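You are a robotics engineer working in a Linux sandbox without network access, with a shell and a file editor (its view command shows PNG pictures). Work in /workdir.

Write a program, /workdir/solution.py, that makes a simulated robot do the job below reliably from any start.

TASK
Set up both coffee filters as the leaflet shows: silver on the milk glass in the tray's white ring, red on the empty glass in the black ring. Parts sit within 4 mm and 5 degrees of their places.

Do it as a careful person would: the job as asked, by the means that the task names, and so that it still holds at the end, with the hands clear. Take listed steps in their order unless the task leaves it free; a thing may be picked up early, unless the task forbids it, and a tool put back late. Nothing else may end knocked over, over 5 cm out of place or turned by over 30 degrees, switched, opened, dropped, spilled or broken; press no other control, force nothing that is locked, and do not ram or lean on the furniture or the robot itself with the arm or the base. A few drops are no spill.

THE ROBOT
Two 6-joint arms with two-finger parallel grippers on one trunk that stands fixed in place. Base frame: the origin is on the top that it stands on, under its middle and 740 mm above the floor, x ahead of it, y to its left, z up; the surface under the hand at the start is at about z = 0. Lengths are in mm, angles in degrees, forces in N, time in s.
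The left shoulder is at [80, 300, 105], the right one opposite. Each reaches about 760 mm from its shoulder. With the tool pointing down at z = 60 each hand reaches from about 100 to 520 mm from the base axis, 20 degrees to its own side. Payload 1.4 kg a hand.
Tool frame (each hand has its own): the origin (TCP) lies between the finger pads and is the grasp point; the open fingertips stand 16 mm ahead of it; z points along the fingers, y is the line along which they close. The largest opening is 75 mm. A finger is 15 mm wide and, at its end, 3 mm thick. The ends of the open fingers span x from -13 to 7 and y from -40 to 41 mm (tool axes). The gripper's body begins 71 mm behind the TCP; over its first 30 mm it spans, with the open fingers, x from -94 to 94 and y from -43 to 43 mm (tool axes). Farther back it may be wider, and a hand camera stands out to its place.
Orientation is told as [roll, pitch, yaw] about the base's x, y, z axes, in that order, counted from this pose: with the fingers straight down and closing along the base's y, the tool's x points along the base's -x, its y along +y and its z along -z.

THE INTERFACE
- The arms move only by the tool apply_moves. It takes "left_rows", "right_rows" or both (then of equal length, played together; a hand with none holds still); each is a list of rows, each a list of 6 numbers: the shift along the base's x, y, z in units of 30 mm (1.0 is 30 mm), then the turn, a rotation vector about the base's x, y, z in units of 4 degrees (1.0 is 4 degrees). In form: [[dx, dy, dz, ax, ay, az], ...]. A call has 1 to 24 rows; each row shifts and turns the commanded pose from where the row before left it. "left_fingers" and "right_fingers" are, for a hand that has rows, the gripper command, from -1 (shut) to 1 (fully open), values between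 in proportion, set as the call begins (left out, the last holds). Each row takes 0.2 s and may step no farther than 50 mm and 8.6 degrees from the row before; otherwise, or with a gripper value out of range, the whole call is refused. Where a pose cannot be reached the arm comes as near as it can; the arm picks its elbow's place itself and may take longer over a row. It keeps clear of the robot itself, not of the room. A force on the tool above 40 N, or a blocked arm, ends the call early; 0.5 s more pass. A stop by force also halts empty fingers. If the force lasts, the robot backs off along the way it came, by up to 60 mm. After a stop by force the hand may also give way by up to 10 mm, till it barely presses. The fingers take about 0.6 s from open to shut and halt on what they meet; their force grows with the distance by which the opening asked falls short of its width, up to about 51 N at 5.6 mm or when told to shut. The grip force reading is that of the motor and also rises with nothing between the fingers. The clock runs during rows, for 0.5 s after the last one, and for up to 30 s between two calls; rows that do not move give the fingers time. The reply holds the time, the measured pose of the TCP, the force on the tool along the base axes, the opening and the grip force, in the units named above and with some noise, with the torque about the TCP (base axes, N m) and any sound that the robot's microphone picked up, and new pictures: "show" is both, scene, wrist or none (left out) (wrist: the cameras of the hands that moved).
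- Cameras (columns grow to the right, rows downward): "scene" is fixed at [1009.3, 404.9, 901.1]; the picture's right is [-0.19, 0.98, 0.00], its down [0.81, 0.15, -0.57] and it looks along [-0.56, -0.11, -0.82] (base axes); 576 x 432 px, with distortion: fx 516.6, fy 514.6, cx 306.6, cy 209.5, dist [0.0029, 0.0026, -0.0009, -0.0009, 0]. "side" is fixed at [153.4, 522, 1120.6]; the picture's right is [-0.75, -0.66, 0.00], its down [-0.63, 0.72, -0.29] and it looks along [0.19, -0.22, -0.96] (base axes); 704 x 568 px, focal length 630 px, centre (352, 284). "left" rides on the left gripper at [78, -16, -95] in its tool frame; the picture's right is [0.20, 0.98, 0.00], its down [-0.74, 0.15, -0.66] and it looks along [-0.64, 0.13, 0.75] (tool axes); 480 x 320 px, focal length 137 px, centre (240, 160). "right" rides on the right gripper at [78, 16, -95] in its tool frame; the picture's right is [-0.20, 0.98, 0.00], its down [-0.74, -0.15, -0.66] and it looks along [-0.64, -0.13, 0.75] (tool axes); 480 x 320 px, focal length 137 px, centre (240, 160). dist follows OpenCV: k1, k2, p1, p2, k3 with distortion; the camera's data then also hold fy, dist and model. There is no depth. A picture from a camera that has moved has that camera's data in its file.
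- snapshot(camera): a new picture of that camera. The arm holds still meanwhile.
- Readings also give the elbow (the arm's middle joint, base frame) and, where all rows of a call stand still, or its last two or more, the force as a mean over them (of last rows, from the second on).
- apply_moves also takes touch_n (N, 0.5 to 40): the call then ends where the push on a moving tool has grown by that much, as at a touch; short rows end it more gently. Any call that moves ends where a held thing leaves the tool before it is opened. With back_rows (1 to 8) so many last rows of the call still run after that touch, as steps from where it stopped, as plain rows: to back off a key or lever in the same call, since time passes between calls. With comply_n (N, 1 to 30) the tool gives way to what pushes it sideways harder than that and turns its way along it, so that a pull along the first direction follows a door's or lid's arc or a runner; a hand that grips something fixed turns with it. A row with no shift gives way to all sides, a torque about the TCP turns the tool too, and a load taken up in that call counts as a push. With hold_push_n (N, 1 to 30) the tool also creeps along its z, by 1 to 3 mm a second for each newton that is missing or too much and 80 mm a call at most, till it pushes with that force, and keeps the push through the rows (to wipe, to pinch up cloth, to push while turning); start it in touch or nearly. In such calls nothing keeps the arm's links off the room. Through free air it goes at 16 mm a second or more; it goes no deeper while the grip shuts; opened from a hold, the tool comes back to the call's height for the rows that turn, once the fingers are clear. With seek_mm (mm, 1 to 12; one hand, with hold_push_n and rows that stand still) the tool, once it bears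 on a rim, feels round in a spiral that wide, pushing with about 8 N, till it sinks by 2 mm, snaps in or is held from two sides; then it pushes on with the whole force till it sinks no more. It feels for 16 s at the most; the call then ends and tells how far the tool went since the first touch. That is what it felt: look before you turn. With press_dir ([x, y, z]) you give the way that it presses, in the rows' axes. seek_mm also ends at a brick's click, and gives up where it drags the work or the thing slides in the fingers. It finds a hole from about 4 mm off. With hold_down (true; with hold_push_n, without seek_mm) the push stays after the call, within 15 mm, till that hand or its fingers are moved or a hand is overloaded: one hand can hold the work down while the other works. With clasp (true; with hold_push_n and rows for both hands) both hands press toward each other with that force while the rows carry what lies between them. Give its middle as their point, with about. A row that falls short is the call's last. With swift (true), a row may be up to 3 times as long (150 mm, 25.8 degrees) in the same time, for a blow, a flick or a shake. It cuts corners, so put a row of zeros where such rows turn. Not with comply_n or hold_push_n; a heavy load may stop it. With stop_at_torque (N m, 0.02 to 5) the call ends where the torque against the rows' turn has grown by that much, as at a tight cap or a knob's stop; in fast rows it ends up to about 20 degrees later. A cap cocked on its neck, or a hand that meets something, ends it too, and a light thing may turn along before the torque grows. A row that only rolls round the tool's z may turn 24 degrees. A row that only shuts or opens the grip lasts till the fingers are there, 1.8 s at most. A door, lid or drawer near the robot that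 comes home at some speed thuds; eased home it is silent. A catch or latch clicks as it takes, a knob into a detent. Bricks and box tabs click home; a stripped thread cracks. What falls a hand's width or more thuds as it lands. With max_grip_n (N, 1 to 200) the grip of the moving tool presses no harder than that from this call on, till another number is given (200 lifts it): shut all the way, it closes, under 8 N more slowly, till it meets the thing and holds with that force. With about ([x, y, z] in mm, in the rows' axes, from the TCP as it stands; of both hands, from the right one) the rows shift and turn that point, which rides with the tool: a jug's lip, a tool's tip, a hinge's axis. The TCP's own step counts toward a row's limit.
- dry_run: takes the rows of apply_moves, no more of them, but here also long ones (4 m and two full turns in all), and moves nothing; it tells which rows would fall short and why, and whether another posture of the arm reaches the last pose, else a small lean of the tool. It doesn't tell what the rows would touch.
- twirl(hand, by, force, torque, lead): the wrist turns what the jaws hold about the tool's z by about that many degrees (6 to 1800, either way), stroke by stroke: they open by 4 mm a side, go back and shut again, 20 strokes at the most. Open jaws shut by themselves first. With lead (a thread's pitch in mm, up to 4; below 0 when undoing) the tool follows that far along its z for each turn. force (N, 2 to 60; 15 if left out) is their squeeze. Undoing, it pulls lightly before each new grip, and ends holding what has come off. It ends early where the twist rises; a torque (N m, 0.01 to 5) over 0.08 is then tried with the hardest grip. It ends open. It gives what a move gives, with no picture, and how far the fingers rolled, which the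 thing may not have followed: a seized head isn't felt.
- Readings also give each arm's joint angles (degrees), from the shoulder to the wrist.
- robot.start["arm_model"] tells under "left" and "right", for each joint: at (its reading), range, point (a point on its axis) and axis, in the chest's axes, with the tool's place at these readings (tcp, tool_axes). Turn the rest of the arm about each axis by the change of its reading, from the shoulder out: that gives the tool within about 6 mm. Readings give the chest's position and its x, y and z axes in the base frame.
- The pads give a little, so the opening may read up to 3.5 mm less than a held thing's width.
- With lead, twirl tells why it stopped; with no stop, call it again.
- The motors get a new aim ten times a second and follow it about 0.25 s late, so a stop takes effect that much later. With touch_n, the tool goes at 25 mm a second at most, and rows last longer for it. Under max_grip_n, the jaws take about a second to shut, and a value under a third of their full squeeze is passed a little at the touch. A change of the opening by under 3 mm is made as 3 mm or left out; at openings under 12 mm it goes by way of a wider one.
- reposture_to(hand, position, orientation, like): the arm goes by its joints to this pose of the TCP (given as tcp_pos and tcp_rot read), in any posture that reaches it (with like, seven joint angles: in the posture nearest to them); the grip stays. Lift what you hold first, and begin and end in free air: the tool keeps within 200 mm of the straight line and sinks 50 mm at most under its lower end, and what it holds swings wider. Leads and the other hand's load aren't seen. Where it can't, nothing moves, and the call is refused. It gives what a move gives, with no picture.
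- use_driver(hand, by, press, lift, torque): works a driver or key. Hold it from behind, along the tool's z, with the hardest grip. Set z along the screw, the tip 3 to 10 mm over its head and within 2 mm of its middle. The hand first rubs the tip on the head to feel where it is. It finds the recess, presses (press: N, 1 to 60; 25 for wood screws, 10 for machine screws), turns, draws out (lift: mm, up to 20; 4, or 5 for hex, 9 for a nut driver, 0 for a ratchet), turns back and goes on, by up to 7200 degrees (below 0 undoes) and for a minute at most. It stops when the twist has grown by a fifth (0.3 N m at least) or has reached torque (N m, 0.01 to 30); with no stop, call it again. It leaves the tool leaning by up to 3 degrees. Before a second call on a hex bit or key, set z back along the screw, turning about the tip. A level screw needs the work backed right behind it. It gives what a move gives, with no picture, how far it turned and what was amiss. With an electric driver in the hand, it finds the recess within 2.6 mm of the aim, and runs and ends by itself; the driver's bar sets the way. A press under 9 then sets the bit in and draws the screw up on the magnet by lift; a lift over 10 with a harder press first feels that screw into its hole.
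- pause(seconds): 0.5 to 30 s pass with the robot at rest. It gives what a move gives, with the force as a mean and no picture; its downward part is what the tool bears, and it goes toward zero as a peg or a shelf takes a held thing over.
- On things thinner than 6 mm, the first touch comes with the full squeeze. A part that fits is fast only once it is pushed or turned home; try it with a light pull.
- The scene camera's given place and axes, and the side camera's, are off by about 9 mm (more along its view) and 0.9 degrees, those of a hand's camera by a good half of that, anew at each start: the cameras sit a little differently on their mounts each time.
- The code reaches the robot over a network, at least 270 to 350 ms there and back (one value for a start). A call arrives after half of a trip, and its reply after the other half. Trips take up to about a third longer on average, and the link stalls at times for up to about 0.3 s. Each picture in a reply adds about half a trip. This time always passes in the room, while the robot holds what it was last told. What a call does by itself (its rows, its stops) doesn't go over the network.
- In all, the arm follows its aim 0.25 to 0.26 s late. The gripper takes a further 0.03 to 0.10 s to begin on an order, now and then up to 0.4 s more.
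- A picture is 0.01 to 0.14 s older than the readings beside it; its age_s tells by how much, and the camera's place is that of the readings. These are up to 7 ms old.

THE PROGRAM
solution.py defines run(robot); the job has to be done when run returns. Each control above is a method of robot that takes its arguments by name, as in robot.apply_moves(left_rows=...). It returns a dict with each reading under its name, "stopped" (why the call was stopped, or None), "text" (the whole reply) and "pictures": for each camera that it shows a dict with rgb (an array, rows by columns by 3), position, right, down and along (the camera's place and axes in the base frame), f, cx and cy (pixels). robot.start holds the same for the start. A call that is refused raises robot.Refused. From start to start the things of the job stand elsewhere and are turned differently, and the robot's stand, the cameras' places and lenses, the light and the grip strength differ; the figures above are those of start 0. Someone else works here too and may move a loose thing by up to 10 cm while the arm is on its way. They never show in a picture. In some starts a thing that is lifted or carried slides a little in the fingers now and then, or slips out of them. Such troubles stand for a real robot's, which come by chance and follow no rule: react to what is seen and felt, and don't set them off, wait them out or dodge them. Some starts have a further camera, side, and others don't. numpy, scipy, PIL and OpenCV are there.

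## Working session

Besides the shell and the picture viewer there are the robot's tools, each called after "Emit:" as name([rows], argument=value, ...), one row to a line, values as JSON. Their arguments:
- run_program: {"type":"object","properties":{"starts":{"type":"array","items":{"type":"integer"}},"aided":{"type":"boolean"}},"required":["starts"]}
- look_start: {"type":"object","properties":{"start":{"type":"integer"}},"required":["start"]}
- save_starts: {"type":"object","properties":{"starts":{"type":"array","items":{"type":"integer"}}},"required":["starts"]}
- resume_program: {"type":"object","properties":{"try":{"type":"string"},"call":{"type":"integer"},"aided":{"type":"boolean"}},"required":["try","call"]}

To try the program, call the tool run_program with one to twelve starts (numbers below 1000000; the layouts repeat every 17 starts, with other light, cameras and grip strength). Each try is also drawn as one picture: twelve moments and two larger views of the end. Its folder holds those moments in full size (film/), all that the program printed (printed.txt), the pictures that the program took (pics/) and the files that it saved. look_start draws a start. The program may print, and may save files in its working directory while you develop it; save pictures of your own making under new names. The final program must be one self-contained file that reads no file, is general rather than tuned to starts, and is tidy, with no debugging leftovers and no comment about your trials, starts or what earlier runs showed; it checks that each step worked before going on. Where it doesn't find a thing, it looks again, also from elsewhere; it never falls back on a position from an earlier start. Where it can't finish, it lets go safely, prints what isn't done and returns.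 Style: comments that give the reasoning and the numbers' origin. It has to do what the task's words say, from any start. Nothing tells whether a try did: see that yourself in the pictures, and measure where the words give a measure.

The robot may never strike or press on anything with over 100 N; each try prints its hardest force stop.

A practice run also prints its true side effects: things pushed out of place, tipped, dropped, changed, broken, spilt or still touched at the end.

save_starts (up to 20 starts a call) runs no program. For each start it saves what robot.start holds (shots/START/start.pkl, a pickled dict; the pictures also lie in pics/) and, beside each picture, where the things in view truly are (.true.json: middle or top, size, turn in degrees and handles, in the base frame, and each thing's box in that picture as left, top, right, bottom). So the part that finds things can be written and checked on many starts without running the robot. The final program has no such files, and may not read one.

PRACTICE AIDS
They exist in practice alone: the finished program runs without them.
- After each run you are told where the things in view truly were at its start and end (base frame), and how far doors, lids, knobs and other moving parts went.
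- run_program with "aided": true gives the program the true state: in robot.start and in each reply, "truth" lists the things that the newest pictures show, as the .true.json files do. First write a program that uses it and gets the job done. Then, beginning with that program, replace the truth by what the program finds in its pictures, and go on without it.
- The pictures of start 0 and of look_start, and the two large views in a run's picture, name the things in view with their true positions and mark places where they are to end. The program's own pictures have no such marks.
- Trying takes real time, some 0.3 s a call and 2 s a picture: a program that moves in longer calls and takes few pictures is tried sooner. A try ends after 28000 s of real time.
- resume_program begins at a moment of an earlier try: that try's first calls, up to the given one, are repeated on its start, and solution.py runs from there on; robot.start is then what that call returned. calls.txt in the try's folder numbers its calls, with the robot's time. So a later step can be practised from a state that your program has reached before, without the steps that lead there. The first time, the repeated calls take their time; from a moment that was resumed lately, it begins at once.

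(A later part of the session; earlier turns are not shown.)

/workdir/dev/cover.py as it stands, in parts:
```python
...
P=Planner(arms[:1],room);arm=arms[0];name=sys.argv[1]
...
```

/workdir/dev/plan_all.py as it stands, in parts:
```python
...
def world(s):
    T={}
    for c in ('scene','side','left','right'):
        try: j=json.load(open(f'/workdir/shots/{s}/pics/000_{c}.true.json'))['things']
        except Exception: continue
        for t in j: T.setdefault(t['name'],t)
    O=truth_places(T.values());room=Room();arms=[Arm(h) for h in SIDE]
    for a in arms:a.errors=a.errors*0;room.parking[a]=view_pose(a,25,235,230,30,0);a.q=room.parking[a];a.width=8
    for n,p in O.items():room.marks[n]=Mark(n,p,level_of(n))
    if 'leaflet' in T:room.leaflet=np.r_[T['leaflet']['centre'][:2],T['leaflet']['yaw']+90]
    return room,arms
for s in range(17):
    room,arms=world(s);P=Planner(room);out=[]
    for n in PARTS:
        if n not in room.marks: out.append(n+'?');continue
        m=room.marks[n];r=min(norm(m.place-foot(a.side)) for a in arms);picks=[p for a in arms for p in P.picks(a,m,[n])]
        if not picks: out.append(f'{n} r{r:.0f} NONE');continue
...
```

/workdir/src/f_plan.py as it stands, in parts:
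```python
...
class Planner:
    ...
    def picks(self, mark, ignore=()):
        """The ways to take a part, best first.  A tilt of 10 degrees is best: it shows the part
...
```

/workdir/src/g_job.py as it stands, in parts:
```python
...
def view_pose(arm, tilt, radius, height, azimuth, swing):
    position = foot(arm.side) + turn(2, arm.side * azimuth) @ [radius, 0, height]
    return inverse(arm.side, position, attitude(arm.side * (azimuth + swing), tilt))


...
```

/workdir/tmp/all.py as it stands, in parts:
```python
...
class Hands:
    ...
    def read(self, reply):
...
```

```bash
cd /workdir && cat src/f_plan.py src/g_job.py
```

```text
# ---------------------------------------------------------------------------------------
# Planning the grips.  The hand comes from above with the fingers closing level; as the parts
# are round, it may take a part from one side and set it down from another.
# ---------------------------------------------------------------------------------------
@dataclass
class Kind:
    pads: tuple          # the point between the pads, in tool axes, that comes to lie ...
    height: float        # ... at this height of the part,
    width: float         # where it is this wide
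    opening: float       # of the fingers as they come down round it
    seat: str            # what takes it,
    level: float         # how far above the seat's underside it rests,
    depth: float         # and how far below the seat's rim
    play: float = 0      # how far off the seat's middle it may well be aimed
    cant: float = 0      # its tilt as it goes in
    short: float = 0     # how far above its place its middle is when it is let go


# In the leaflet's order.  The tall parts sit well inside the fingers; a saucer's collar is only 9 mm
# high, so the very tips take it.  The tamper's disc has just 1.1 mm of play, but canted it is
# narrower and its low edge leads it in; let go with that edge 4 mm above the coffee, it drops flat.
KINDS = {'glass': Kind((-4, 0, -7), 70, 56, 75, 'ring', 0, 10),
         'saucer': Kind((2, 0, 14), 14.2, 59, 75, 'glass', 75, 7, play=0.4),
         'chamber': Kind((-4, 0, -6), 44, 50, 72, 'saucer', 8.7, 9.3, play=1.0),
         'tamper': Kind((1, 0, 10), 34, 12, 36, 'chamber', 16.4, 32, cant=26, short=14),
         'lid': Kind((1, 0, 10), 25, 14, 36, 'chamber', 45.7, 6.5, play=0.5)}
FILTERS = [{'ring': f'{ring} ring', 'glass': f'{filling} glass',
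            **{part: f'{colour} {part}' for part in ('saucer', 'chamber', 'tamper', 'lid')}}
           for ring, filling, colour in (('white', 'milk', 'silver'), ('black', 'empty', 'red'))]
ORDER = [parts[role] for role in KINDS for parts in FILTERS]
SWINGS = np.arange(-110, 111, 10.0)      # headings of the hand, from straight away from its foot
FAR_OUT = 600                            # from a foot; farther out only a nearly level hand gets down
STEEP = 43                               # with more tilt the camera sees a seat too flat to aim by
# A toppled part is gripped so that the hand has one of these tilts once the part is upright.  Below
# 0 the camera rides on top, and the wrist's range ends at -65.
RIGHTING_TILTS = [*range(-65, -45, 5), *range(50, 91, 5)]


def kind_of(name):
    return KINDS[name.split()[1]]


def filter_of(name):
    return next(parts for parts in FILTERS if name in parts.values())


def seat_of(name):
    return filter_of(name)[kind_of(name).seat]


def grips(arm, mark):
    """The tilts, rolls and points between the pads with which an arm might take a part.  One near
    the end of the reach is taken by the fingertips of a nearly level hand, rolled if need be to
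    keep the camera off the table.  The lower finger of a rolled hand shoves a knob toward the pads'
    straight edge, so it starts farther from that."""
    part = kind_of(mark.name)
    if mark.lying:
        return [(tilt, 0, (0, 0, 0)) for tilt in RIGHTING_TILTS]
    ways = [(tilt, 0, part.pads) for tilt in range(5, 56, 5)]
    if norm(mark.place - foot(arm.side)) > FAR_OUT:
        ways += [(tilt, roll, (max(part.pads[0], 0) - roll / 9, 0, max(part.pads[2], 11)))
                 for tilt in np.arange(45, 78, 2.5) for roll in (range(0, 57, 4) if part.width < 20 else [0])]
    return ways


def gripped(name, axes, pads):
    """How an upright part lies in the hand that takes it with these tool axes."""
    axis, pads = axes.T @ UP, np.array(pads, float)
    return SimpleNamespace(name=name, axis=axis, pads=pads, place=pads - kind_of(name).height * axis)


def headed(arm, place, axes, axis):
    """These tool axes, which would have a part upright, swung to each of the headings round its
    true axis.  With a part that lies, the middle heading is straight down."""
    frame = frame_about(axis)
    ahead = (place - foot(arm.side) if axis[2] > 0.5 else -UP) @ frame
    return frame @ turn(2, bearing(ahead) + SWINGS - bearing(-axes[:, 0] + axes[:, 2])) @ axes


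def bare_spots(views, radius):
    """Places within the arms' reach where most pictures show bare table at this radius all round."""
    spots = box_corners(np.arange(100, 701, 25), np.arange(-750, 751, 25), [0])
    around = spots[:, None] + circle(radius, 0, np.arange(0, 360, 45))
    table, seen = np.zeros((2, *around.shape[:2]))
    for view in views:
        pixels = view.pixels(around)
        shown = sample(view.open, pixels) * (norm(around - view.eye) < 600)
        table, seen = table + shown * likeness(sample(view.tint, pixels), 'table'), seen + shown
    return spots[(table > 0.5 * np.maximum(seen, 1)).all(1)]


class Planner:
    def __init__(self, arms, room):
        self.arms, self.room = arms, room
        self.bare = {}               # for each part, the places where the table has room for it
        self.failures = []           # arms and readings at which a grip or an entry has failed

    def best(self, arm, name, axes, held, place, depth, ignore, axis=UP):
        """The best heading at which the hand has the part at this place, or None.  A part comes
        straight down into a seat of that depth; on the table the hand comes in aslant."""
        axes = headed(arm, place, axes, axis)
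        tcp = place - apply(axes, held.place)
        away = (depth + 25) * UP + 0 * tcp if depth else 55 * unit(UP - axes[..., 2])
        if depth and not name.endswith('glass'):     # from straight above, it would hide its seat
            away = away + 26 * unit((axes[..., 2] - axes[..., 0]) * [1, 1, 0])
        q = arm.joints_for(tcp + np.multiply.outer([0, 0.5, 1], away), axes)
        usable = np.flatnonzero(in_range(q).all(0))
        if not len(usable):
            return None
        q, part = q[:, usable], kind_of(name)
        opening = min(part.opening, part.width + 12) if depth else part.opening
        gaps = np.minimum(self.room.clearance(arm, q, opening, None, ignore)[0].min(0),
                          self.room.clearance(arm, q[1:], part.width, held, ignore)[0].min(0))
        # The arms are true to about 3 mm, so a gap must be wider than that, and the wider the better.
        costs = np.where(gaps > 3, 40 / np.maximum(gaps, 3), np.inf) + (SWINGS[usable] / 50) ** 2
        # A nearly straight arm lands up to 20 mm off; a folded one, or a bent wrist, steers poorly.
        elbow, wrist = q[0, :, 2], np.abs(q[0, :, 4] - 90)
        costs += (np.maximum([(48 - elbow) / 4, (elbow - 135) / 12, (wrist - 40) / 12], 0) ** 2).sum(0)
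        for failed_arm, failed in self.failures:           # a second try comes from another side
            costs += 4 * (failed_arm is arm) * (np.abs(q[0] - failed).max(1) < 12)
        i = np.argmin(costs)
        if np.isfinite(costs[i]):
            return SimpleNamespace(arm=arm, axes=axes[usable[i]], at=q[0, i], hover=q[2, i], cost=costs[i], gap=gaps[i])
        return None

    def picks(self, mark, ignore=()):
        """The ways to take a part, best first.  A tilt of 10 degrees is best: it shows the part
        well and lets the hand reach a seat."""
        found = []
        for arm in self.arms:
            for tilt, roll, pads in grips(arm, mark):
                axes = attitude(0, tilt, roll * arm.side)
                held = gripped(mark.name, axes, pads)
                pick = self.best(arm, mark.name, axes, held, mark.place, 0, [mark.name, *ignore], mark.axis)
                if pick:
                    pick.mark, pick.held, pick.roll = mark, held, roll
                    pick.tilt = tilt  # DEV
                    pick.cost += abs(tilt - 10) / 8 + roll / 4 + (pads != kind_of(mark.name).pads)
                    found.append(pick)
        return sorted(found, key=lambda pick: pick.cost)

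    def pick(self, mark, seat, stack):
        """What to take next, and how: the wanted part, if possible so that it can go straight on to
        its seat, unless another one has to be moved first."""
        loose = [other for other in self.room.marks.values() if other.name in PARTS and not other.seat]
        # An arm stretched far out lies too low to pass over the filters, so such parts are fetched
        # early.  So is one that has toppled, before it rolls away.
        for other in loose:
            if other.lying or min(norm(other.place - foot(arm.side)) for arm in self.arms) > FAR_OUT + 20:
                for pick in self.picks(other)[:1]:
                    if other.lying or pick.gap > 8:
                        return pick
        picks = self.picks(mark, stack if mark.seat else ())
        for pick in picks:
            put = self.seat(pick.arm, pick.axes, pick.held, seat, stack)
            pick.cost += put.cost if put else 100        # it would have to be set down and taken anew
        if picks:
            return min(picks, key=lambda pick: pick.cost)
        for other in sorted(loose, key=lambda other: norm(other.place - mark.place))[:4]:
            if self.picks(mark, [other.name]):
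                for pick in self.picks(other):
                    return pick
        raise Setback(f'no arm can take the {mark.name}')

    def seat(self, arm, axes, held, place, stack):
        """The best way to set a part, which is upright with these tool axes, in its seat, or None."""
        part = kind_of(held.name)
        axes = axes @ turn(1, -part.cant)
        if -axes[2, 2] < np.cos(np.radians(STEEP)):
            return None
        return self.best(arm, held.name, axes, held, place + part.short * UP, part.depth, stack)

    def stage(self, arm, axes, server):
        """Where to set down what the arm holds, so that the server can take it well: 330 mm
        ahead of its foot, or up to 480 for a level hand, with room all round.  With no server
        the part goes back to where it was taken, or as near to there as it can."""
        spots, home = self.bare[arm.held.name], arm.held.home
        spots = spots[self.room.distance(spots) > home.shape.radius + 30]
        if server:
            out, ideal = spots - foot(server.side), np.interp(-axes[2, 2], (0.3, 0.85), (480, 330))
            rank = (np.abs(norm(out) - ideal) + 3 * np.maximum(np.abs(bearing(out) + 15 * server.side) - 45, 0)
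                    - 1.5 * np.minimum(self.room.distance(spots), 110))
        else:
            spots = spots if home.seat else np.vstack([spots, home.place * [1, 1, 0]])
            rank = 3 * norm(spots - home.place)
        # If the camera would touch the table first, the part must land on its edge and rock upright.
        options = []
        for cant in (0, 5, 10, 15, 20):
            for i in np.argsort(rank):
                spot = spots[i] + home.shape.radius * np.radians(cant) * UP
                if options and rank[i] / 30 + cant > min(options)[0]:
                    break
                put = self.best(arm, arm.held.name, axes @ turn(1, cant), arm.held, spot, 0, ())
                if put and self.room.distance(arm.camera(put.at)[0]) > 35:
                    options.append((rank[i] / 30 + cant + put.cost, len(options), put, spot))
        if options:
            return min(options)[2:]
        raise Setback(f'there is no room to set the {arm.held.name} down')

    def vantages(self, arm, points, count, view, chance):
        """Poses from which the camera sees most of the points, from different sides.  Nothing is
        gained by coming closer than 140 mm or looking down more steeply than 45 degrees.  The
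        view tells which part of the picture the hand takes up."""
        centre, size = points.mean(0), 600
        tcp = centre + chance.uniform([-1, -1, 0], 1, (size, 3)) * [260, 260, 180] * chance.uniform(0.2, 1, (size, 1))
        tcp[:, 2] = np.maximum(tcp[:, 2] + 35, 120)
        heading = bearing(tcp - foot(arm.side)) + chance.uniform(-75, 75, size)
        q = arm.joints_for(tcp, attitude(heading, chance.uniform(0, 50, size)))
        q = q[in_range(q) & (q[:, 2] > 42)]
        q = q[self.room.clearance(arm, q, arm.width)[0] > 20] if len(q) else q
        if not len(q):
            return []
        eyes, lenses = arm.camera(q)
        rays = points - eyes[:, None]
        seen = rays @ np.swapaxes(lenses, 1, 2)
        shown = sample(view.open, seen[..., :2] / np.maximum(seen[..., 2:], 1) * view.f + view.centre)
        steep = np.clip(-unit(rays)[..., 2], 0, 0.7)
        merits, poses = shown.mean(1) * (shown * steep / np.maximum(norm(rays), 140)).mean(1), []
        while len(poses) < count and merits.max() > 0:
            poses.append(q[np.argmax(merits)])
            sides = unit((centre - eyes) * [1, 1, 0])
            merits = merits * np.minimum(1 - sides @ sides[np.argmax(merits)], 0.6)
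        return poses


# ---------------------------------------------------------------------------------------
# The job.
# ---------------------------------------------------------------------------------------
# Poses to look from: tilt, distance from the foot, height, outward azimuth, swing of the hand.
# The first ones are tucked in and turned inward, since the wall may be close by on the outside.
TUCKED_VIEWS = [(0, 190, 150, -20, 0), (0, 215, 150, -25, 50), (0, 215, 150, -45, -50), (0, 205, 150, -72, 0),
                (25, 235, 230, -70, 0), (25, 235, 230, -25, 0)]
WIDE_VIEWS = [(25, 290, 232, -55, 12), (30, 480, 200, -40, 0), (30, 480, 200, -10, 0), (30, 480, 200, 15, 0),
              (30, 480, 200, 42, 0), (25, 290, 232, 26, 12), (25, 290, 232, -6, -12), (0, 205, 150, 10, 0),
              (0, 230, 150, 35, -50), (0, 205, 150, 70, 0), (25, 290, 232, 58, 0)]
EMPTY = 3.0          # shut fingers that read less hold nothing: the thinnest stem is 6 mm thick


def view_pose(arm, tilt, radius, height, azimuth, swing):
    position = foot(arm.side) + turn(2, arm.side * azimuth) @ [radius, 0, height]
    return inverse(arm.side, position, attitude(arm.side * (azimuth + swing), tilt))


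def upright(arm):
    """The tool's axes, turned just enough to stand what it holds upright."""
    axes = arm.tool(arm.q)[1]
    return Rotation.align_vectors([UP], [axes @ arm.held.axis])[0].as_matrix() @ axes


def centred(view, point, leeway):
    """The point, moved level until it lies within the leeway of the plane midway between the pads."""
    closing = view.axes[:, 1]
    off = (point - view.tcp) @ closing
    return point - closing * [1, 1, 0] * (off - np.clip(off, -leeway, leeway))


class Job:
    def __init__(self, robot):
        self.hands, self.room = Hands(robot), Room()
        self.arms, self.marks, self.planner = self.hands.arms, self.room.marks, Planner(self.hands.arms, self.room)
        self.chance = np.random.default_rng(0)
        self.retired = []            # marks of places that things have left; they still calibrate
        self.attempt = None          # the arm that is down at a part or a seat, and its readings there
< truncated lines 266-525 >
...if -3.5 < short < 1.5:                           # a little low is harmless, as the arm is soft
                break
        log('  lowered', arm.point(arm.q, point) - target)  # DEV
        return short

    def rise(self, arm, height):
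        self.hands.glide(arm, arm.raised(arm.q, np.zeros(3), height), free=False)

    def take(self, pick):
        """Looks from above, comes down to 7 mm over the grip, looks again, and grips and lifts."""
        arm, mark, pads = pick.arm, pick.mark, pick.held.pads
        name, part, axis = mark.name, kind_of(mark.name), mark.axis
        self.travel(arm, pick.hover)
        known = dict(self.marks)
        view = self.observe(self.hands.rest(arm, part.opening, True))
        if self.marks != known:
            return                                   # something has been moved: plan anew
        place = self.locate(view, mark, 8)
        if place is None:
            self.lose(mark)
        self.attempt = arm, pick.at
        q = arm.joints_for(place - pick.axes @ pick.held.place, pick.axes)
        self.hands.glide(arm, arm.raised(q if in_range(q) else pick.at, pads, 7))
        place = self.locate(self.observe(self.hands.rest(arm, look=True)), mark)
        if place is None or self.marks.get(name) is not mark:
            raise Setback(f'the {name} does not show between the fingers')
        grip = place + part.height * axis
        self.lower(arm, pads, grip, 1.0)
        self.hands.line_up(arm, pads, grip, 1.0, shoulder=False)
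        log('  trimmed', arm.point(arm.q, pads) - grip)  # DEV
        view = self.hands.rest(arm, 0, True).develop(arm.table)
        log('  shut', arm.width)  # DEV
        # The pads give by up to 3.5 mm, and a rolled hand holds a knob aslant.
        if not part.width - 5 < arm.width < part.width + 4 + pick.roll / 5:
            self.hands.rest(arm, min(part.opening, arm.width + 24))
            self.renew(mark)
            raise Setback(f'the fingers missed the {name}')
        # The part has not been lifted yet, so its height is known, and the pads have centred it.
        # With these the picture tells how it lies in the hand.
        place = centred(view, grip, 0) - part.height * axis
        fit = view.fit(name, view.best_near(name, place, 4 if pick.roll else 0.5, 0, axis)[0], axis, 0)
        middle = fused([fit] * bool(fit.quality > 0.45), place + mark.shape.middle * axis, (1.0, 1.0, 0.3))
        middle = middle if pick.roll else centred(view, middle, 0.4)
        SHOTS.append(('shut', view, name, fit.place, fit.axis, view.open.copy()))  # DEV
        # bias is what the fit errs by in this view; a part that is askew or not sure goes to the table.
        arm.held = SimpleNamespace(name=name, place=(middle - mark.shape.middle * axis - view.tcp) @ view.axes,
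                                   axis=axis @ view.axes, bias=(fit.middle - middle) @ view.axes, view=view,
                                   pads=pads, home=mark, askew=pick.roll > 0, sure=not mark.lying)
        log('  held', arm.held.place - pick.held.place, 'bias', arm.held.bias, fit.quality, fit.share)  # DEV
        self.set_mark(name, None)
        self.rise(arm, 12 + (mark.sunk or 0))
        self.track(self.hands.glide(arm, pick.hover, True))

    def let_go(self, arm, hover):
        """Opens just enough, and rises straight out from round the part."""
        part = kind_of(arm.held.name)
        arm.held = None
        self.hands.rest(arm, min(part.opening, part.width + 12))
        self.rise(arm, 15)
        self.hands.glide(arm, hover)

    def set_on_table(self, arm, server):
        """Sets the held part down for the server to take, and looks where it has come to stand."""
        held = arm.held
        put, spot = self.planner.stage(arm, upright(arm), server)
        log('STAGE', held.name, spot, put.gap, put.at)  # DEV
        view, known = self.travel(arm, put.hover, True), dict(self.marks)
        change = self.track(view)
        self.observe(view)
        if change > 5 or self.marks != known:
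            return                                   # something has changed: plan anew
        q = arm.joints_for(spot - put.axes @ held.place, put.axes)
        self.track(self.hands.glide(arm, arm.raised(q if in_range(q) else put.at, held.place, 12), True))
        lowest = min(skin(held), key=lambda point: arm.point(arm.q, point)[2])
        self.lower(arm, lowest, arm.point(arm.q, lowest) * [1, 1, 0] - 0.5 * UP, 5)
        view = self.hands.rest(arm, look=True)  # DEV
        SHOTS.append(('table', view, held.name, arm.point(arm.q, held.place), view.axes @ held.axis, view.open.copy()))  # DEV
        self.set_mark(held.name, Mark(held.name, arm.point(arm.q, held.place) * [1, 1, 0], 0))
        self.let_go(arm, put.hover)
        self.observe(*self.look_round(arm, self.marks[held.name]))

    def seated(self, name):
        """The mark of a part that is thought to sit in its seat.  From above, a tamper shows
        down to 20 mm over its disc."""
        part, base = kind_of(name), self.marks[seat_of(name)]
        level = base.level + part.level
        return Mark(name, base.place * [1, 1, 0] + level * UP, level, base.name, min(part.depth, 20))

    def set_in_seat(self, arm, put, base, ring):
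        """Measures the seat, lines the held part up 11 mm over the rim, and lowers it in."""
        held, part = arm.held, kind_of(arm.held.name)
        view = self.travel(arm, put.hover, True)
        if self.track(view) > 2:
            return                                   # it lies differently in the hand now: plan anew
        place = self.locate(self.observe(view), base, 8)
        if place is None:
            held.sure = False
            self.lose(base)
        # Aim a little toward the ring's axis, so that the errors do not add up along the stack.
        inward = (ring.place - base.place) * [1, 1, 0]
        seat = place + (part.level + part.short) * UP + unit(inward) * min(norm(inward), part.play)
        self.attempt, entry = (arm, put.at), seat + part.depth * UP
        q = arm.joints_for(seat - put.axes @ held.place, put.axes)
        q = arm.steered(q if in_range(q) else put.at, held.place, entry)
        self.hands.glide(arm, arm.raised(q, held.place, 11))
        self.hands.line_up(arm, held.place, entry, 0.5)
        view = self.hands.rest(arm, look=True)
        SHOTS.append(('entry', view, base.name, place, UP, view.open.copy()))  # DEV
        if self.track(view) > 6:
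            raise Setback(f'the {held.name} has shifted in the hand')
        # The shoulder swings the part on an arc, so the wrist lines it up anew every 7.5 mm.  A part
        # that stays more than half a plug's length (3.5 mm) too high has met the rim.
        for height in np.linspace(-0.5, part.depth - 4, int(part.depth / 7.5) + 1)[::-1]:
            short = self.lower(arm, held.place, seat + height * UP, 0.5)
            if short > 3.5 or arm.width < EMPTY:
                held.sure = False
                self.renew(base)
                view = self.hands.rest(arm, look=True)  # DEV
                SHOTS.append(('blocked', view, base.name, place, UP, view.open.copy()))  # DEV
                raise Setback(f'the {held.name} has not gone into the {base.name}')
        view = self.hands.rest(arm, look=True)  # DEV
        SHOTS.append(('down', view, base.name, place, UP, view.open.copy()))  # DEV
        self.set_mark(held.name, self.seated(held.name))
        self.let_go(arm, put.hover)

    def inspect(self, mark, base, ring):
        """Checks in views from several sides that a part sits in its seat, within the 4 mm and 5
        degrees asked for.  A part that rests on a rim leans by 7 degrees or more."""
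        views = self.look_round(self.nearest_arm(mark.place), mark)
        leans, fits = box_corners(*[np.arange(-12, 13, 4)] * 2, [0]), []
        for view in views:
            across = unit(np.cross(mark.middle - view.eye, UP))
            shifts = box_corners(np.arange(-8, 9), [0], np.arange(-8, 14)) @ np.array([across, across, UP])
            fit = view.best_pose(mark.name, mark.middle, UP, mark.sunk, shifts, leans, mark.middle)
            SHOTS.append(('inspect', view, mark.name, fit.place, fit.axis, view.open.copy()))  # DEV
            log('  inspect', fit.middle - mark.middle, np.degrees(fit.axis[:2]), fit.quality, fit.share, norm(fit.middle - view.eye))  # DEV
            if fit.quality > 0.45 and fit.share > 0.5 and norm(fit.middle - view.eye) < 260:
                fits.append(fit)
        if not fits:
            self.set_mark(mark.name, None)
            raise Setback(f'the {mark.name} does not show in the {base.name}')
        place = fused(fits, mark.middle, (5, 5, 3)) - mark.shape.middle * UP
        lean = np.degrees(norm(np.median([fit.axis[:2] for fit in fits], axis=0)))
        # Of the tamper only the knob shows, which tells its height roughly and no lean; but once
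        # it is inside the chamber its flat disc can only come to lie flat.
        tamper, high = mark.name.endswith('tamper'), place[2] - mark.level
        sits = high < 7 if tamper else high < 4 and lean < 4.5
        log('PLACED', mark.name, 'base', (place - base.place)[:2], 'high', place[2] - mark.level, 'lean', lean, len(fits), sits)  # DEV
        if sits:
            mark.place = fused(fits, mark.middle, (5, 5, 0.5)) - mark.shape.middle * UP
            self.remeasure(base if tamper else mark, views)
            mark = self.marks[mark.name]
        else:
            mark.place, mark.level, mark.sightings = place, place[2], []
        # The tamper and the lid are centred by the chamber, so they cannot be set any better.  The
        # others may be 2.5 mm off, which leaves 1.5 for the measuring; after a resetting a little more.
        off = norm((mark.place - ring.place)[:2]) * (kind_of(mark.name).width > 20)
        mark.amiss = not sits or off > 2.5 + 0.5 * self.resettings[mark.name]
        log('RING', (mark.place - ring.place)[:2], 'AMISS' if mark.amiss else '')  # DEV
        if mark.amiss:
            self.resettings[mark.name] += 1
        else:
            self.done.add(mark.name)

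    # ----- the course of the job -----

    def next_part(self):
        return next((name for name in ORDER if name not in self.done), None)

    def work_on(self, name):
        """Does the one thing that the present state calls for to bring this part into its seat."""
        needed = name, seat_of(name), filter_of(name)['ring']
        mark, base, ring = map(self.marks.get, needed)
        seat = base.place + kind_of(name).level * UP if base else None
        stack = ['tray'] + [key for key in filter_of(name).values() if key in self.marks and self.marks[key].seat]
        holder = next((arm for arm in self.arms if arm.held), None)
        # Things whose place is not known might be in the way, so each gets one search at once.
        missing = [key for key in SHAPES if key not in self.marks and (key in needed or key not in self.unfound)]
        if holder and not (base and ring and holder.held.sure):
            self.set_on_table(holder, None)
        elif holder:
            ready = holder.held.name == name and not holder.held.askew
            put = self.planner.seat(holder, upright(holder), holder.held, seat, stack) if ready else None
            if put:
                self.set_in_seat(holder, put, base, ring)
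            else:
                self.set_on_table(holder, self.nearest_arm(seat))
        elif missing:
            self.search(missing[0])
        elif mark.seat and not mark.amiss:
            self.inspect(mark, base, ring)
        elif not base.checked and not mark.seat:
            self.make_sure(base)
        else:
            pick = self.planner.pick(mark, seat, stack)
            log('MOUNT', pick.mark.name, self.hands.time, pick.arm.name, 'tilt', pick.tilt, pick.roll, 'gap', pick.gap, pick.cost, pick.at)  # DEV
            if pick.mark.sightings or pick.mark.seat:
                self.take(pick)
            else:
                self.make_sure(pick.mark)

    def carry_out(self):
        """Works until all parts are in place.  It gives up when the same setback comes for the
        fifth time, or when a part, which as a rule takes 3 to 7 passes, has taken 40."""
        passes, setbacks = Counter(), Counter()
        while (name := self.next_part()) and passes[name] < 40 and 5 not in setbacks.values():
            HOOK(self, name) if not passes[name] else 0  # DEV
            passes[name] += 1
            self.attempt = None
            try:
                if not self.marks:
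                    self.survey()
                self.work_on(name)
            except Setback as setback:
                print(f'Setback: {setback}.')
                log('SETBACK', name, self.hands.time, setback)  # DEV
                setbacks[name, str(setback)] += 1
                self.recover()

    def recover(self):
        """Notes where a part has slipped out, and draws the hand back out of what it was doing."""
        for arm in self.arms:
            if arm.held:
                with suppress(Setback):
                    self.hands.rest(arm, 0)          # fingers that have lost their load need time to meet
            if arm.held and arm.width < EMPTY:
                name, place, arm.held = arm.held.name, arm.point(arm.q, arm.held.place), None
                log('SLIPPED', name, place)  # DEV
                self.retired.append(Mark(name, place, 0))
                # Right above its seat it has most likely dropped in; else it will be searched for.
                if seat_of(name) in self.marks and norm((place - self.marks[seat_of(name)].place)[:2]) < 12:
                    self.set_mark(name, self.seated(name))
        if self.attempt:
            self.planner.failures.append(self.attempt)
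            with suppress(Setback):
                self.rise(self.attempt[0], 40)

    def stand_down(self):
        """Puts back whatever is still in a hand, and parks both arms."""
        self.attempt = None
        for arm in sorted(self.arms, key=lambda arm: not arm.held):
            for _ in range(6):
                try:
                    if not arm.held:
                        self.park(arm)
                        break
                    self.set_on_table(arm, None)
                except Setback as setback:
                    print(f'Setback: {setback}.')
                    self.recover()


def run(robot):
    job = Job(robot)
    job = HOOK(job, 'start')  # DEV
    try:
        job.carry_out()
        if not job.next_part():
            # The first lid is looked at once more: if it is still in place, so is all that bears it.
            job.done.remove(FILTERS[0]['lid'])
            job.carry_out()
    finally:
        job.stand_down()
    undone = [name for name in ORDER if name not in job.done]
    print(f'Not in place: {", ".join(undone)}.' if undone else 'Both filters are set up.')
```

```bash
cd /workdir && sed -n 38,305p src/g_job.py
```

```text
        self.chance = np.random.default_rng(0)
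        self.retired = []            # marks of places that things have left; they still calibrate
        self.attempt = None          # the arm that is down at a part or a seat, and its readings there
        self.done = set()            # parts that have been found to sit well
        self.unfound = set()         # things that a whole search has not turned up
        self.resettings = Counter()  # how often each part has been found to sit badly
        for arm in self.arms:
            self.room.parking[arm] = view_pose(arm, *TUCKED_VIEWS[-1])

    # ----- getting about -----

    def clear_way(self, arm):
        for other in self.arms:
            if other is not arm and np.abs(other.q - self.room.parking[other]).max() > 3:
                self.park(other)

    def follow_route(self, arm, goal, look=False):
        for _ in range(3):           # each try draws other poses to pass through
            route = self.room.route(arm, goal, self.chance)
            if route is not None:
                break
        else:
            raise Setback(f'the {arm.name} arm has no clear way')
        log('   route', arm.name, len(route))  # DEV
        for q in route[:-1]:
            self.hands.glide(arm, q)
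        return self.hands.glide(arm, goal, look)

    def travel(self, arm, goal, look=False):
        self.clear_way(arm)
        return self.follow_route(arm, goal, look)

    def park(self, arm):
        self.hands.play(arm, [arm.aim], SHUT)
        self.follow_route(arm, self.room.parking[arm])

    # ----- looking -----

    def set_mark(self, name, mark):
        if name in self.marks:
            self.retired.append(self.marks.pop(name))
        if mark:
            self.marks[name] = mark
        else:
            self.done.discard(name)

    def renew(self, mark):
        """Sets earlier sightings aside, for a thing that may have been nudged."""
        self.set_mark(mark.name, Mark(mark.name, mark.place, mark.level, mark.seat, mark.sunk, mark.axis))

    def hidden(self, mark):
        """Whether a thing is too far under or inside another one to be measured."""
        return any(mark.name == (other.name if other.name.endswith('tamper') else other.seat)
                   for other in self.marks.values() if other.seat)

    def observe(self, *views):
        """Measures every thing that shows, and refits the map and the arms' errors."""
        for view in views:
            view.place(view.arm.held).develop(view.arm.table)
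            for name, mark in list(self.marks.items()):
                fit = None if self.hidden(mark) else measure(view, mark)
                if fit:
                    mark.add(fit)
                elif not mark.seat and name in PARTS and norm(mark.place - view.eye) < 380:
                    self.follow(view, mark)
        adjust(self.arms, [*self.marks.values(), *self.retired], (5, 2.5))
        for view in views:
            view.place(view.arm.held)
        return views[0]

    def follow(self, view, mark):
        """A part that does not show at its mark may have been moved, by 100 mm at most, and
        show plainly nearby."""
        others = [other for other in self.marks.values() if other is not mark]
        for place, score, share in view.guesses(mark.name, 1):
            plain, nearby = score > 0.68 and share > 0.75, 8 < norm(place - mark.place) < 140
            if plain and nearby and has_room(mark.name, place, others):
                log('MOVED', mark.name, mark.place, place, score, share)  # DEV
                self.set_mark(mark.name, Mark(mark.name, place, 0))
                self.marks[mark.name].add(view.fit(mark.name, place))

    def look_from(self, arm, poses):
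        """Views from those of the poses that are safe to go to."""
        views = []
        for q in poses:
            if in_range(q) and self.room.clearance(arm, q, arm.width)[0] > 20:
                with suppress(Setback):              # the other poses will do
                    views.append(self.travel(arm, q, True).develop(arm.table))
        return views

    def survey(self):
        """Finds the leaflet and the wall from tucked poses, then everything else."""
        views = []
        for arm in self.arms:
            self.hands.play(arm, [arm.aim], SHUT)
            self.hands.glide(arm, view_pose(arm, 0, 190, 150, -arm.q[0], 0))
            self.hands.glide(arm, view_pose(arm, *TUCKED_VIEWS[0]))
        for arm in self.arms:
            tucked = [self.hands.glide(arm, view_pose(arm, *pose), True) for pose in TUCKED_VIEWS]
            arm.table = np.median([view.table_tint() for view in tucked], axis=0)
            views += [view.develop(arm.table) for view in tucked]
        self.find_room(views)
        for arm in self.arms:
            # An idle arm waits above the height of a finished filter, as far out as the wall allows.
            for azimuth in range(-15, 61, 5):
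                q = view_pose(arm, 40, 250, 290, azimuth, 0)
                if self.room.clearance(arm, q, SHUT)[0] < 30:
                    break
                self.room.parking[arm] = q
            self.hands.glide(arm, self.room.parking[arm])
        for arm in self.arms:
            views += self.look_from(arm, [view_pose(arm, *pose) for pose in WIDE_VIEWS])
        if not self.find_room(views) or not self.take_stock(views, list(SHAPES)):
            raise Setback('the leaflet or the parts do not show')
        log('survey', len(views), self.room.leaflet, self.room.wall, {n: round(m.score, 2) for n, m in self.marks.items()})  # DEV
        self.planner.bare = {name: bare_spots(views, shape.radius + 25) for name, shape in PARTS.items()}

    def find_room(self, views):
        """Places the leaflet and the wall, and tells whether the leaflet showed plainly."""
        first_calibration(self.arms, views)
        leaflet, merit = find_leaflet([view.place() for view in views])
        log('LEAFLET', merit)  # DEV
        sheet = leaflet_points((-215, 215), (0, 300)) @ turn(2, leaflet[2]).T + leaflet * [1, 1, 0]
        for view in views:           # it hides a stretch of the table's edge
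            view.cover(sheet)
        self.room.leaflet, self.room.wall = leaflet, find_wall(views, leaflet)
        for view in views:
            view.place()
        return merit > 0.6           # of 2: one for the paper and one for its edges

    def take_stock(self, views, names):
        """Gives new marks to those of the named things that the views show."""
        found = identify(views, names, [mark for name, mark in self.marks.items() if name not in names])
        for name, mark in found.items():
            self.set_mark(name, mark)
        for tolerances in ((5, 2.5, 2.5), (2.5, 2.5)):
            for mark in found.values():
                mark.sightings = []
                for fit in filter(None, (measure(view, mark) for view in views)):
                    mark.add(fit)
            adjust(self.arms, [*self.marks.values(), *self.retired], tolerances)
            for view in views:
                view.place()
        return found

    def look_at(self, arm, points):
        """Views of these points from where the arm is and from three more sides."""
        self.clear_way(arm)
        view = self.hands.rest(arm, look=True).develop(arm.table)
        return [view] + self.look_from(arm, self.planner.vantages(arm, points, 3, view, self.chance))

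    def look_round(self, arm, mark):
        return self.look_at(arm, mark.middle + circle(mark.shape.radius + 8, 0, np.arange(0, 360, 45)))

    def nearest_arm(self, place):
        return min(self.arms, key=lambda arm: norm(place - foot(arm.side)))

    def search(self, name):
        """Looks for a thing that has no mark: round its last place first, then all over the table."""
        names = list(RINGS) if name in RINGS else [name]
        last = [mark.place * [1, 1, 0] for mark in self.retired if mark.name == name][-1:]
        for centre in last + list(self.chance.permutation(box_corners((200, 500), (-550, -200, 200, 550), [0]))):
            arm = self.nearest_arm(centre)
            self.hands.rest(arm, SHUT)
            views = self.look_at(arm, centre + box_corners(*[np.arange(-100, 101, 50)] * 2, [20]))
            self.observe(*views)
            found = self.take_stock(views, names)
            log('SEARCH', name, centre, len(views), {n: (m.place, m.score) for n, m in found.items()})  # DEV
            if name in found:
                return
            if name.endswith('glass'):               # the only part tall enough to topple if it slips out
                spots = centre + box_corners(*[np.arange(-210, 211, 3)] * 2, [0])
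                pickle.dump((name, centre, views, self), open(f'views_{int(self.hands.time)}.pkl', 'wb')) if (pickle := __import__('pickle')) else 0  # DEV
                self.set_mark(name, find_lying(views, name, spots[self.room.distance(spots) > 15]))
                if name in self.marks:
                    return
        self.unfound.add(name)
        if name in PARTS and name != self.next_part():
            return
        if name in PARTS and seat_of(name) in self.marks:
            self.set_mark(name, self.seated(name))   # it is nowhere else, so its seat is looked at next
        raise Setback(f'the {name} does not show anywhere on the table')

    def lose(self, mark):
        """A thing in a seat is then looked at from several sides; any other is searched for."""
        if mark.seat and mark.checked:
            self.renew(mark)
        else:
            self.set_mark(mark.name, None)
        raise Setback(f'the {mark.name} is not where it was')

    def remeasure(self, mark, views):
        """Measures a thing afresh in views from several sides, and returns its new mark."""
        self.renew(mark)
        self.observe(*views)
        mark = self.marks[mark.name]
        mark.checked = bool(mark.sightings)
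        return mark

    def make_sure(self, mark):
        """Looks round a thing that is about to be taken or to take another, if its mark is in doubt."""
        mark = self.remeasure(mark, self.look_round(self.nearest_arm(mark.place), mark))
        log('SURE', mark.name, mark.place, len(mark.sightings))  # DEV
        if not mark.checked:
            self.lose(mark)

    def locate(self, view, mark, reach=3.0):
        """Where a thing lies by this close view, in which the arm's errors cancel; None if not
        there.  The hand hides much of it, and bare table scores under 0.2."""
        fit = measure(view, mark, 0 if mark.seat else reach, share=0.35, least=0.3)
        SHOTS.append(('locate', view, mark.name, fit.place if fit else mark.place, fit.axis if fit else mark.axis, view.open.copy()))  # DEV
        if not fit:
            log('  locate', mark.name, mark.place, None)  # DEV
            return None
        # A thing on the table may have been nudged, which shows plainly across the line of sight.
        # One in a seat is known to about 0.6 mm, so a fit farther off has caught the wrong edges.
        off, sight = fit.middle - mark.middle, unit(mark.middle - view.eye)
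        across = norm(np.cross(off, sight))
        spread = 0.6 if mark.seat else 0.7 + across / 2
        spreads = np.array([spread, spread, 0.4 + spread * (abs(sight[2]) < 0.3)])
        stray = mark.seat and (across > 1.6 or norm(off) > 3)
        log('  locate', mark.name, mark.place, off, fit.quality, fit.share, '->', fused([] if stray else [fit], mark.middle, spreads) - mark.middle)  # DEV
        return fused([] if stray else [fit], mark.middle, spreads) - mark.shape.middle * mark.axis

    def track(self, view):
        """Follows the held part, which may slide down or swivel between the pads.  Returns by how
        many mm it has changed its pose."""
        arm, held = view.arm, view.arm.held
        part, height = kind_of(held.name), SHAPES[held.name].middle
        if arm.width < EMPTY:
            raise Setback(f'the {held.name} has slipped out')
        if held.askew or not view.develop(arm.table).moved_since(held.view, held):
            return 0
        axis, bias, pads = view.axes @ held.axis, view.axes @ held.bias, view.tcp + view.axes @ held.pads
        middle, closing = view.tcp + view.axes @ held.place + height * axis, view.axes[:, 1]
        shifts = box_corners((-3, 0, 3), (-1, 0, 1), np.arange(-24, 9)) @ np.array([np.cross(closing, UP), closing, UP])
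        leans = np.outer(np.arange(-9, 10, 3), closing)
        fit = view.place().best_pose(held.name, middle + bias, axis, 0, shifts, leans, pads)
        SHOTS.append(('track', view, held.name, fit.place, fit.axis, view.open.copy()))  # DEV
        swivel, before = Rotation.align_vectors([fit.axis], [axis])[0], middle
        # Less than this is the noise of the fit, which is greater for the small parts.
        if fit.quality > 0.4 and swivel.magnitude() > np.radians(1.5 if part.width > 20 else 4):
            axis, middle = fit.axis, pads + swivel.apply(middle - pads)
        slide = norm(np.cross(fit.middle - bias - middle, unit(middle - view.eye)))
        if fit.quality > 0.4 and slide > 0.4:
            middle = fused([fit], middle + bias, np.array([0.25, 0.25, 2]) * slide) - bias
        change = norm(middle - before) + 25 * norm(axis - view.axes @ held.axis)
        log('  track', held.name, 'w', arm.width, (fit.middle - bias - before) @ view.lens.T, 'lean', swivel.as_rotvec(degrees=True) @ view.axes, fit.quality, fit.share, '->', middle - before if change > 0.01 else 0)  # DEV
        held.place, held.axis = (middle - height * axis - view.tcp) @ view.axes, axis @ view.axes
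        held.view = view.place(held)
        return change

    # ----- taking and setting down -----

    def lower(self, arm, point, target, within):
        """The last few millimetres, by the shoulder alone: its error is only in height.  Returns
        how far above the target the point has stayed."""
        short = 0
        for _ in range(2):
            urge = 0.15 * np.sign(short) * np.eye(6)[1]      # the shoulder does not stir for very small steps
            self.hands.glide(arm, self.hands.line_up(arm, point, target, within) + urge, free=False)
            short = (arm.point(arm.q, point) - target)[2]
            if -3.5 < short < 1.5:                           # a little low is harmless, as the arm is soft
                break
        log('  lowered', arm.point(arm.q, point) - target)  # DEV
        return short

    def rise(self, arm, height):
```

```bash
cd /workdir && cat dev/cover.py; echo ------; cat dev/main.py; echo -----; cat dev/topple.py; echo ----; cat tmp/topple_plan.txt; echo; cat dev/build.py; cat dev/sum.sh; cat dev/o.sh; cat dev/stub.sh
```

```text
import sys;sys.path.insert(0,'/workdir/dev')
import lib
from lib import *
lib.log=lambda *a:0
arms=[Arm(h) for h in SIDE];room=Room()
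for a in arms:room.parking[a]=view_pose(a,40,250,290,60,0)
P=Planner(arms[:1],room);arm=arms[0];name=sys.argv[1]
lib.RIGHTING_TILTS=eval(sys.argv[2])
print('put feasibility: tilt -> radii')
for T in lib.RIGHTING_TILTS:
    axes=attitude(0,T);held=gripped(name,axes,(0,0,0));o=[]
    for r in range(200,701,50):
        put=P.best(arm,name,axes,held,foot(1)+[r,0,0],0,())
        o.append('%5.1f'%put.cost if put else '    -')
    print('%4d'%T,*o)
print('pick: rows r, columns mouth heading 0..180; entry tilt/cost')
for r in range(150,701,50):
    o=[]
    for h in range(0,181,20):
        k=P.picks(on_its_side(name,foot(1)+[r,0,0],h))
        o.append('%4d/%4.1f'%(k[0].tilt,k[0].cost) if k else '        -')
    print(r,*o)
------
"""dev entry: runs src sections with logging, records all calls, saves checkpoints.
resume: write 'RUN tag' into /workdir/tmp/resume (consumed only when robot.start time > 0)"""
import glob,pickle,time,traceback,sys,types,os,copyreg
SRC=''.join(open(f).read() for f in sorted(glob.glob('/workdir/src/[a-z]_*.py')))
class Shots(list):
    def __init__(s,G): s.G=G;s.W=[]
    def append(s,t):
        import cv2,numpy as np
        tag,v,n,place,axis,mask=t;G=s.G
        F=G['frame_about'](axis);P,_=G['SHAPES'][n].outline((v.eye-place)@F,48)
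        list.append(s,(tag,n,cv2.imencode('.png',v.rgb)[1],np.packbits(mask>.5),v.pixels(place+P@F.T)))
        s.W.append(dict(eye=v.eye,lens=v.lens,tcp=v.tcp,axes=v.axes,f=v.f,centre=v.centre,width=v.width,table=v.arm.table,place=np.array(place),axis=np.array(axis)))
def load(out,src=SRC,fn='all.py'):
    import numpy as np
    np.set_printoptions(precision=2,suppress=True,linewidth=250,legacy='1.25')
    def log(*a): print(*[round(float(x),2) if isinstance(x,(float,np.floating)) else x for x in a],file=out,flush=True)
    m=sys.modules['sol']=types.ModuleType('sol');G=m.__dict__
    G.update(log=log,MOVES=[],SHOTS=Shots(G),HOOK=lambda job,tag:job);open(fn,'w').write(src);exec(compile(src,fn,'exec'),G)
    G['View'].__getstate__=lambda s:{k:v for k,v in s.__dict__.items() if k not in('tint','image','edges','open')}
    G['Hands'].__getstate__=lambda s:{k:v for k,v in s.__dict__.items() if k!='robot'}
    G['Mark'].__getstate__=lambda s:{k:v for k,v in s.__dict__.items() if k!='shape'}
    def mark(s,d): s.__dict__.update(d);s.shape=G['SHAPES'][s.name]
    G['Mark'].__setstate__=mark
    return G
def restore(run,tag):
    n,job=pickle.load(open(sorted(glob.glob(f'/workdir/runs/{run}*'))[0]+f'/ck_{tag}.pkl','rb'))
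    for a in job.arms:
        if a.held:a.held.view.place(a.held).develop(a.table)
    return job
class Rec:
    def __init__(s,r): s._r=r;s.start=r.start;s.Refused=r.Refused;s.calls=[('start',{},{**r.start,'pictures':{}})];s.before=0
    def __getattr__(s,n):
        def f(**k):
            r=getattr(s._r,n)(**k);s.calls.append((n,k,{**r,'pictures':{c:{a:b for a,b in p.items() if a!='rgb'} for c,p in r.get('pictures',{}).items()}}));return r
        return f
def dump(G):
    pickle.dump(G['MOVES'],open('moves.pkl','wb'))
    pickle.dump(list(G['SHOTS']),open('shots.pkl','wb'));pickle.dump(G['SHOTS'].W,open('views.pkl','wb'))
def run(robot):
    out=open('out.txt','w');G=load(out);r=Rec(robot);t=time.process_time();wait=[None]
    def hook(job,tag):
        tag=tag.replace(' ','_')
        if tag=='start':
            if robot.start['time_s']>0:
                run,wait[0]=open('/workdir/tmp/resume').read().split()[:2];job=restore(run,wait[0]);job.hands.robot=r
                if os.path.exists('/workdir/tmp/patch.py'):exec(open('/workdir/tmp/patch.py').read(),dict(G,job=job))
            return job
        tag+='_2'*os.path.exists(f'ck_{tag}.pkl')
        pickle.dump((len(r.calls)-1,job),open(f'ck_{tag}.pkl','wb'));G['log']('CK',tag,'call',len(r.calls)-1);return job
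    G['HOOK']=hook
    start=int(os.getcwd().split('start')[-1].split('_')[0]) if 'start' in os.getcwd() else -1
    exec(open('/workdir/dev/topple.py').read(),G)
    try: G['trial'](G['Job'](r),start) if start in G['PLAN'] and robot.start['time_s']==0 else G['run'](r)
    except Exception: traceback.print_exc(file=out);print(traceback.format_exc()[-400:])
    finally:
        print('cpu',time.process_time()-t,'MB',__import__('resource').getrusage(0).ru_maxrss//1024,file=out,flush=True);pickle.dump(r.calls,open('calls.pkl','wb'));dump(G)
-----
"""dev test of the recovery: lays parts on their sides on purpose, forgets them, and lets the job stand them up.
PLAN[start] = list of (part, grip tilt, change of tilt, radius, swing)"""
PLAN=eval(open('/workdir/tmp/topple_plan.txt').read())
def lay(job,name,T0,dT,r,swing):
    mark=job.marks[name]
    for _ in range(4):
        mark=job.marks[name];picks=job.planner.picks(mark)
        pick=min(picks,key=lambda p:abs(p.tilt-T0)+p.cost+20*(p.arm is not job.nearest_arm(mark.place)));job.take(pick)
        if pick.arm.held:break
    arm=pick.arm;held=arm.held
    spots=job.planner.bare[name];out=spots-foot(arm.side)
    rank=np.abs(norm(out)-r)-2*np.minimum(job.room.distance(spots),130)
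    for spot in spots[np.argsort(rank)]:
        axes=attitude(bearing(spot-foot(arm.side))+swing*arm.side,pick.tilt+dT)
        tcp=spot-axes@held.place;tcp[2]-=(tcp+skin(held)@axes.T)[:,2].min()-5
        q=arm.joints_for(tcp+np.outer([0,60],UP),axes)
        if in_range(q).all() and job.room.clearance(arm,q,75,held)[0].min()>8:break
    else: raise Setback('no spot to lay')
    log('LAY',name,pick.tilt,spot,'r',norm(spot-foot(arm.side)),'mouth',axes@held.axis)
    job.travel(arm,q[1]);job.hands.glide(arm,q[0],free=False);arm.held=None
    job.hands.rest(arm,75);job.hands.glide(arm,q[1]);job.hands.rest(arm,SHUT)
    job.retired.append(Mark(name,spot,0))
def trial(job,start):
    job.survey()
    for name,*how in PLAN[start]:
        try: lay(job,name,*how)
        except Setback as s:
            log('LAYFAIL',s);job.recover()
            for a in job.arms:
                if a.held:job.set_on_table(a,None)
            continue
        HOOK(job,f'laid {name} {int(job.hands.time)}')
        for _ in range(9):
            job.attempt=None
            try: job.work_on(name)
            except Setback as s: log('SETBACK',s);job.recover()
            m=job.marks.get(name)
            if m and not m.lying and m.sightings:break
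        else:
            log('NOT STOOD',name);return
        log('STOOD',name,m.place,len(m.sightings))
----
{3:[('milk glass',50,-50,330,0),('red chamber',10,55,400,60),('empty glass',10,50,450,0)],
 7:[('empty glass',50,-50,300,70),('silver chamber',50,-60,300,-80),('milk glass',10,50,350,-50)],
 9:[('silver chamber',10,58,400,0),('milk glass',10,50,400,80),('red chamber',50,-60,280,60)]}

"""python3 dev/build.py [out] : final single file from src sections"""
import glob,sys,re
src=''.join(open(f).read() for f in sorted(glob.glob('/workdir/src/[a-z]_*.py')))
src=''.join(l for l in src.splitlines(True) if not l.rstrip().endswith('# DEV'))
out=sys.argv[1] if len(sys.argv)>1 else '/workdir/tmp/final.py'
compile(src,out,'exec');open(out,'w').write(src)
print(out,len(src.splitlines()),'lines; longest',max(map(len,src.splitlines())),[w for w in('log(\'','SHOTS','MOVES','HOOK','DEV') if w in src])
#!/bin/bash
# dev/sum.sh RUNNO : notable lines of all starts of a run
for d in /workdir/runs/$1_start*; do echo "== $(basename $d)"; /workdir/dev/o.sh $(basename $d) | grep -E "^(SETBACK|STOP|MOVED|SEARCH|SLIPPED|STAGE|look_from|cpu|Traceback)|AMISS|track" | cut -c1-${2:-110}; done
#!/bin/bash
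# dev/o.sh RUN [from-pattern [to-pattern]] : log without motion lines
f=$(ls -d /workdir/runs/$1 /workdir/runs/$1* 2>/dev/null|head -1)/out.txt
if [ -n "$2" ]; then sed -n "/$2/,/${3:-zzzz}/p" $f; else cat $f; fi | grep -v "^   [a-z]" | sed -E 's/array//g; s/([0-9]\.[0-9][0-9])[0-9]+/\1/g' | tr -s ' ' | cut -c1-200
#!/bin/bash
printf "import sys; sys.path.insert(0,'/workdir/dev')\nfrom main import run\n" > /workdir/solution.py
```

```bash
cd /workdir && python3 - <<'E'
import re
s=open('dev/plan_all.py').read()
s=s.replace("P=Planner(room)","P=Planner(arms,room)").replace("picks=[p for a in arms for p in P.picks(a,m,[n])]","picks=P.picks(m)")
s=s.replace("view_pose(a,25,235,230,30,0)","view_pose(a,40,250,290,45,0)")
open('dev/plan_all.py','w').write(s)
E
time python3 dev/plan_all.py; time python3 dev/cover.py 'milk glass' RIGHTING_TILTS
```

```text
0 red tamper r668 t62 roll20 gap8
1 silver lid r626 t45 roll0 gap29 | red tamper r747 t70 roll44 gap11
2 silver tamper r746 t70 roll44 gap20
3 
4 milk glass r737 t72 roll0 gap34 | red lid r716 t62 roll32 gap19
5 red chamber r701 t62 roll0 gap25
6 
7 
8 empty glass r656 t55 roll0 gap64
9 
10 red chamber r667 t55 roll0 gap19
11 red lid r651 t50 roll0 gap25
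12 
13 
14 
15 red tamper r105 t5 roll0 gap8
16 
put feasibility: tilt -> radii
 -65   6.8   7.2   8.1   8.5   8.4   8.2   7.9     -     -     -     -
 -60   3.7   4.5   5.1   4.2   5.1   4.9   4.8     -     -     -     -
 -55   3.0   3.4   3.4   2.7   3.5   3.4   3.3   3.2     -     -     -
 -50   2.7   2.6   2.3   1.9   2.5   2.5   2.4   2.4     -     -     -
  50   2.9   1.9   1.2   0.7   0.5   0.5   0.5   0.5   0.5   2.4     -
  55   3.8   2.7   1.6   1.0   0.5   0.5   0.5   0.5   0.5   0.5     -
  60   5.5   4.2   2.5   1.4   0.7   0.5   0.5   0.5   0.5   0.5  19.6
  65   8.2   6.1   3.9   2.0   1.0   0.6   0.6   0.6   0.6   0.6   0.6
  70  11.0   8.8   6.3   3.5   1.7   1.1   1.0   1.0   1.0   1.0   1.0
  75     -  14.6  11.6   8.0   5.6   4.6   4.3   4.3   4.3   4.3   4.3
  80     -     -     -     -     -     -     -     -     -     -     -
  85     -     -     -     -     -     -     -     -     -     -     -
  90     -     -     -     -     -     -     -     -     -     -     -
pick: rows r, columns mouth heading 0..180; entry tilt/cost
150   60/ 8.2   60/ 8.2   60/ 8.2   50/ 7.3   50/ 7.3   50/ 7.6   55/11.1  -65/15.1         -         -
200   65/ 8.8   65/ 8.8   65/ 8.8   55/ 7.5   50/ 7.3   50/ 7.3   50/ 8.1  -50/11.1  -65/21.9         -
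250   75/10.1   70/ 9.5   70/ 9.5   60/ 8.2   50/ 7.3   50/ 7.3   50/ 7.4   55/ 9.4  -55/11.6  -65/12.3
300   80/10.7   75/10.1   75/10.1   65/ 8.8   50/ 7.3   50/ 7.3   50/ 7.3   50/ 8.6  -50/10.1  -55/10.5
350   85/11.3   85/11.3   80/10.7   65/ 9.7   60/ 8.2   50/ 7.3   50/ 7.3  -50/ 9.4  -50/ 9.4  -50/ 9.5
400   90/11.9   90/11.9   80/11.6   75/11.0   55/ 8.3   50/ 7.3   50/ 7.3  -50/ 9.4  -50/ 9.4  -50/ 9.4
450         -   90/19.8   90/12.8   80/11.6   65/ 9.7   50/ 7.3   50/ 7.3  -50/ 9.4  -50/ 9.4  -50/ 9.4
500         -         -         -   85/18.5   85/12.2   55/ 8.3   50/ 7.3  -50/ 9.4  -50/ 9.4  -50/ 9.4
550         -         -         -         -   85/19.2   55/13.3   50/ 7.3  -50/ 9.4  -50/ 9.4  -50/ 9.4
600         -         -         -         -         -         -   55/ 8.3  -50/10.2  -50/ 9.4  -50/ 9.4
650         -         -         -         -         -         -   55/27.3  -50/16.3  -50/15.9         -
700         -         -         -         -         -         -         -         -         -         -
real	0m58.942s
user	0m57.651s
sys	0m0.469s

real	0m6.240s
user	0m6.347s
sys	0m0.048s
```

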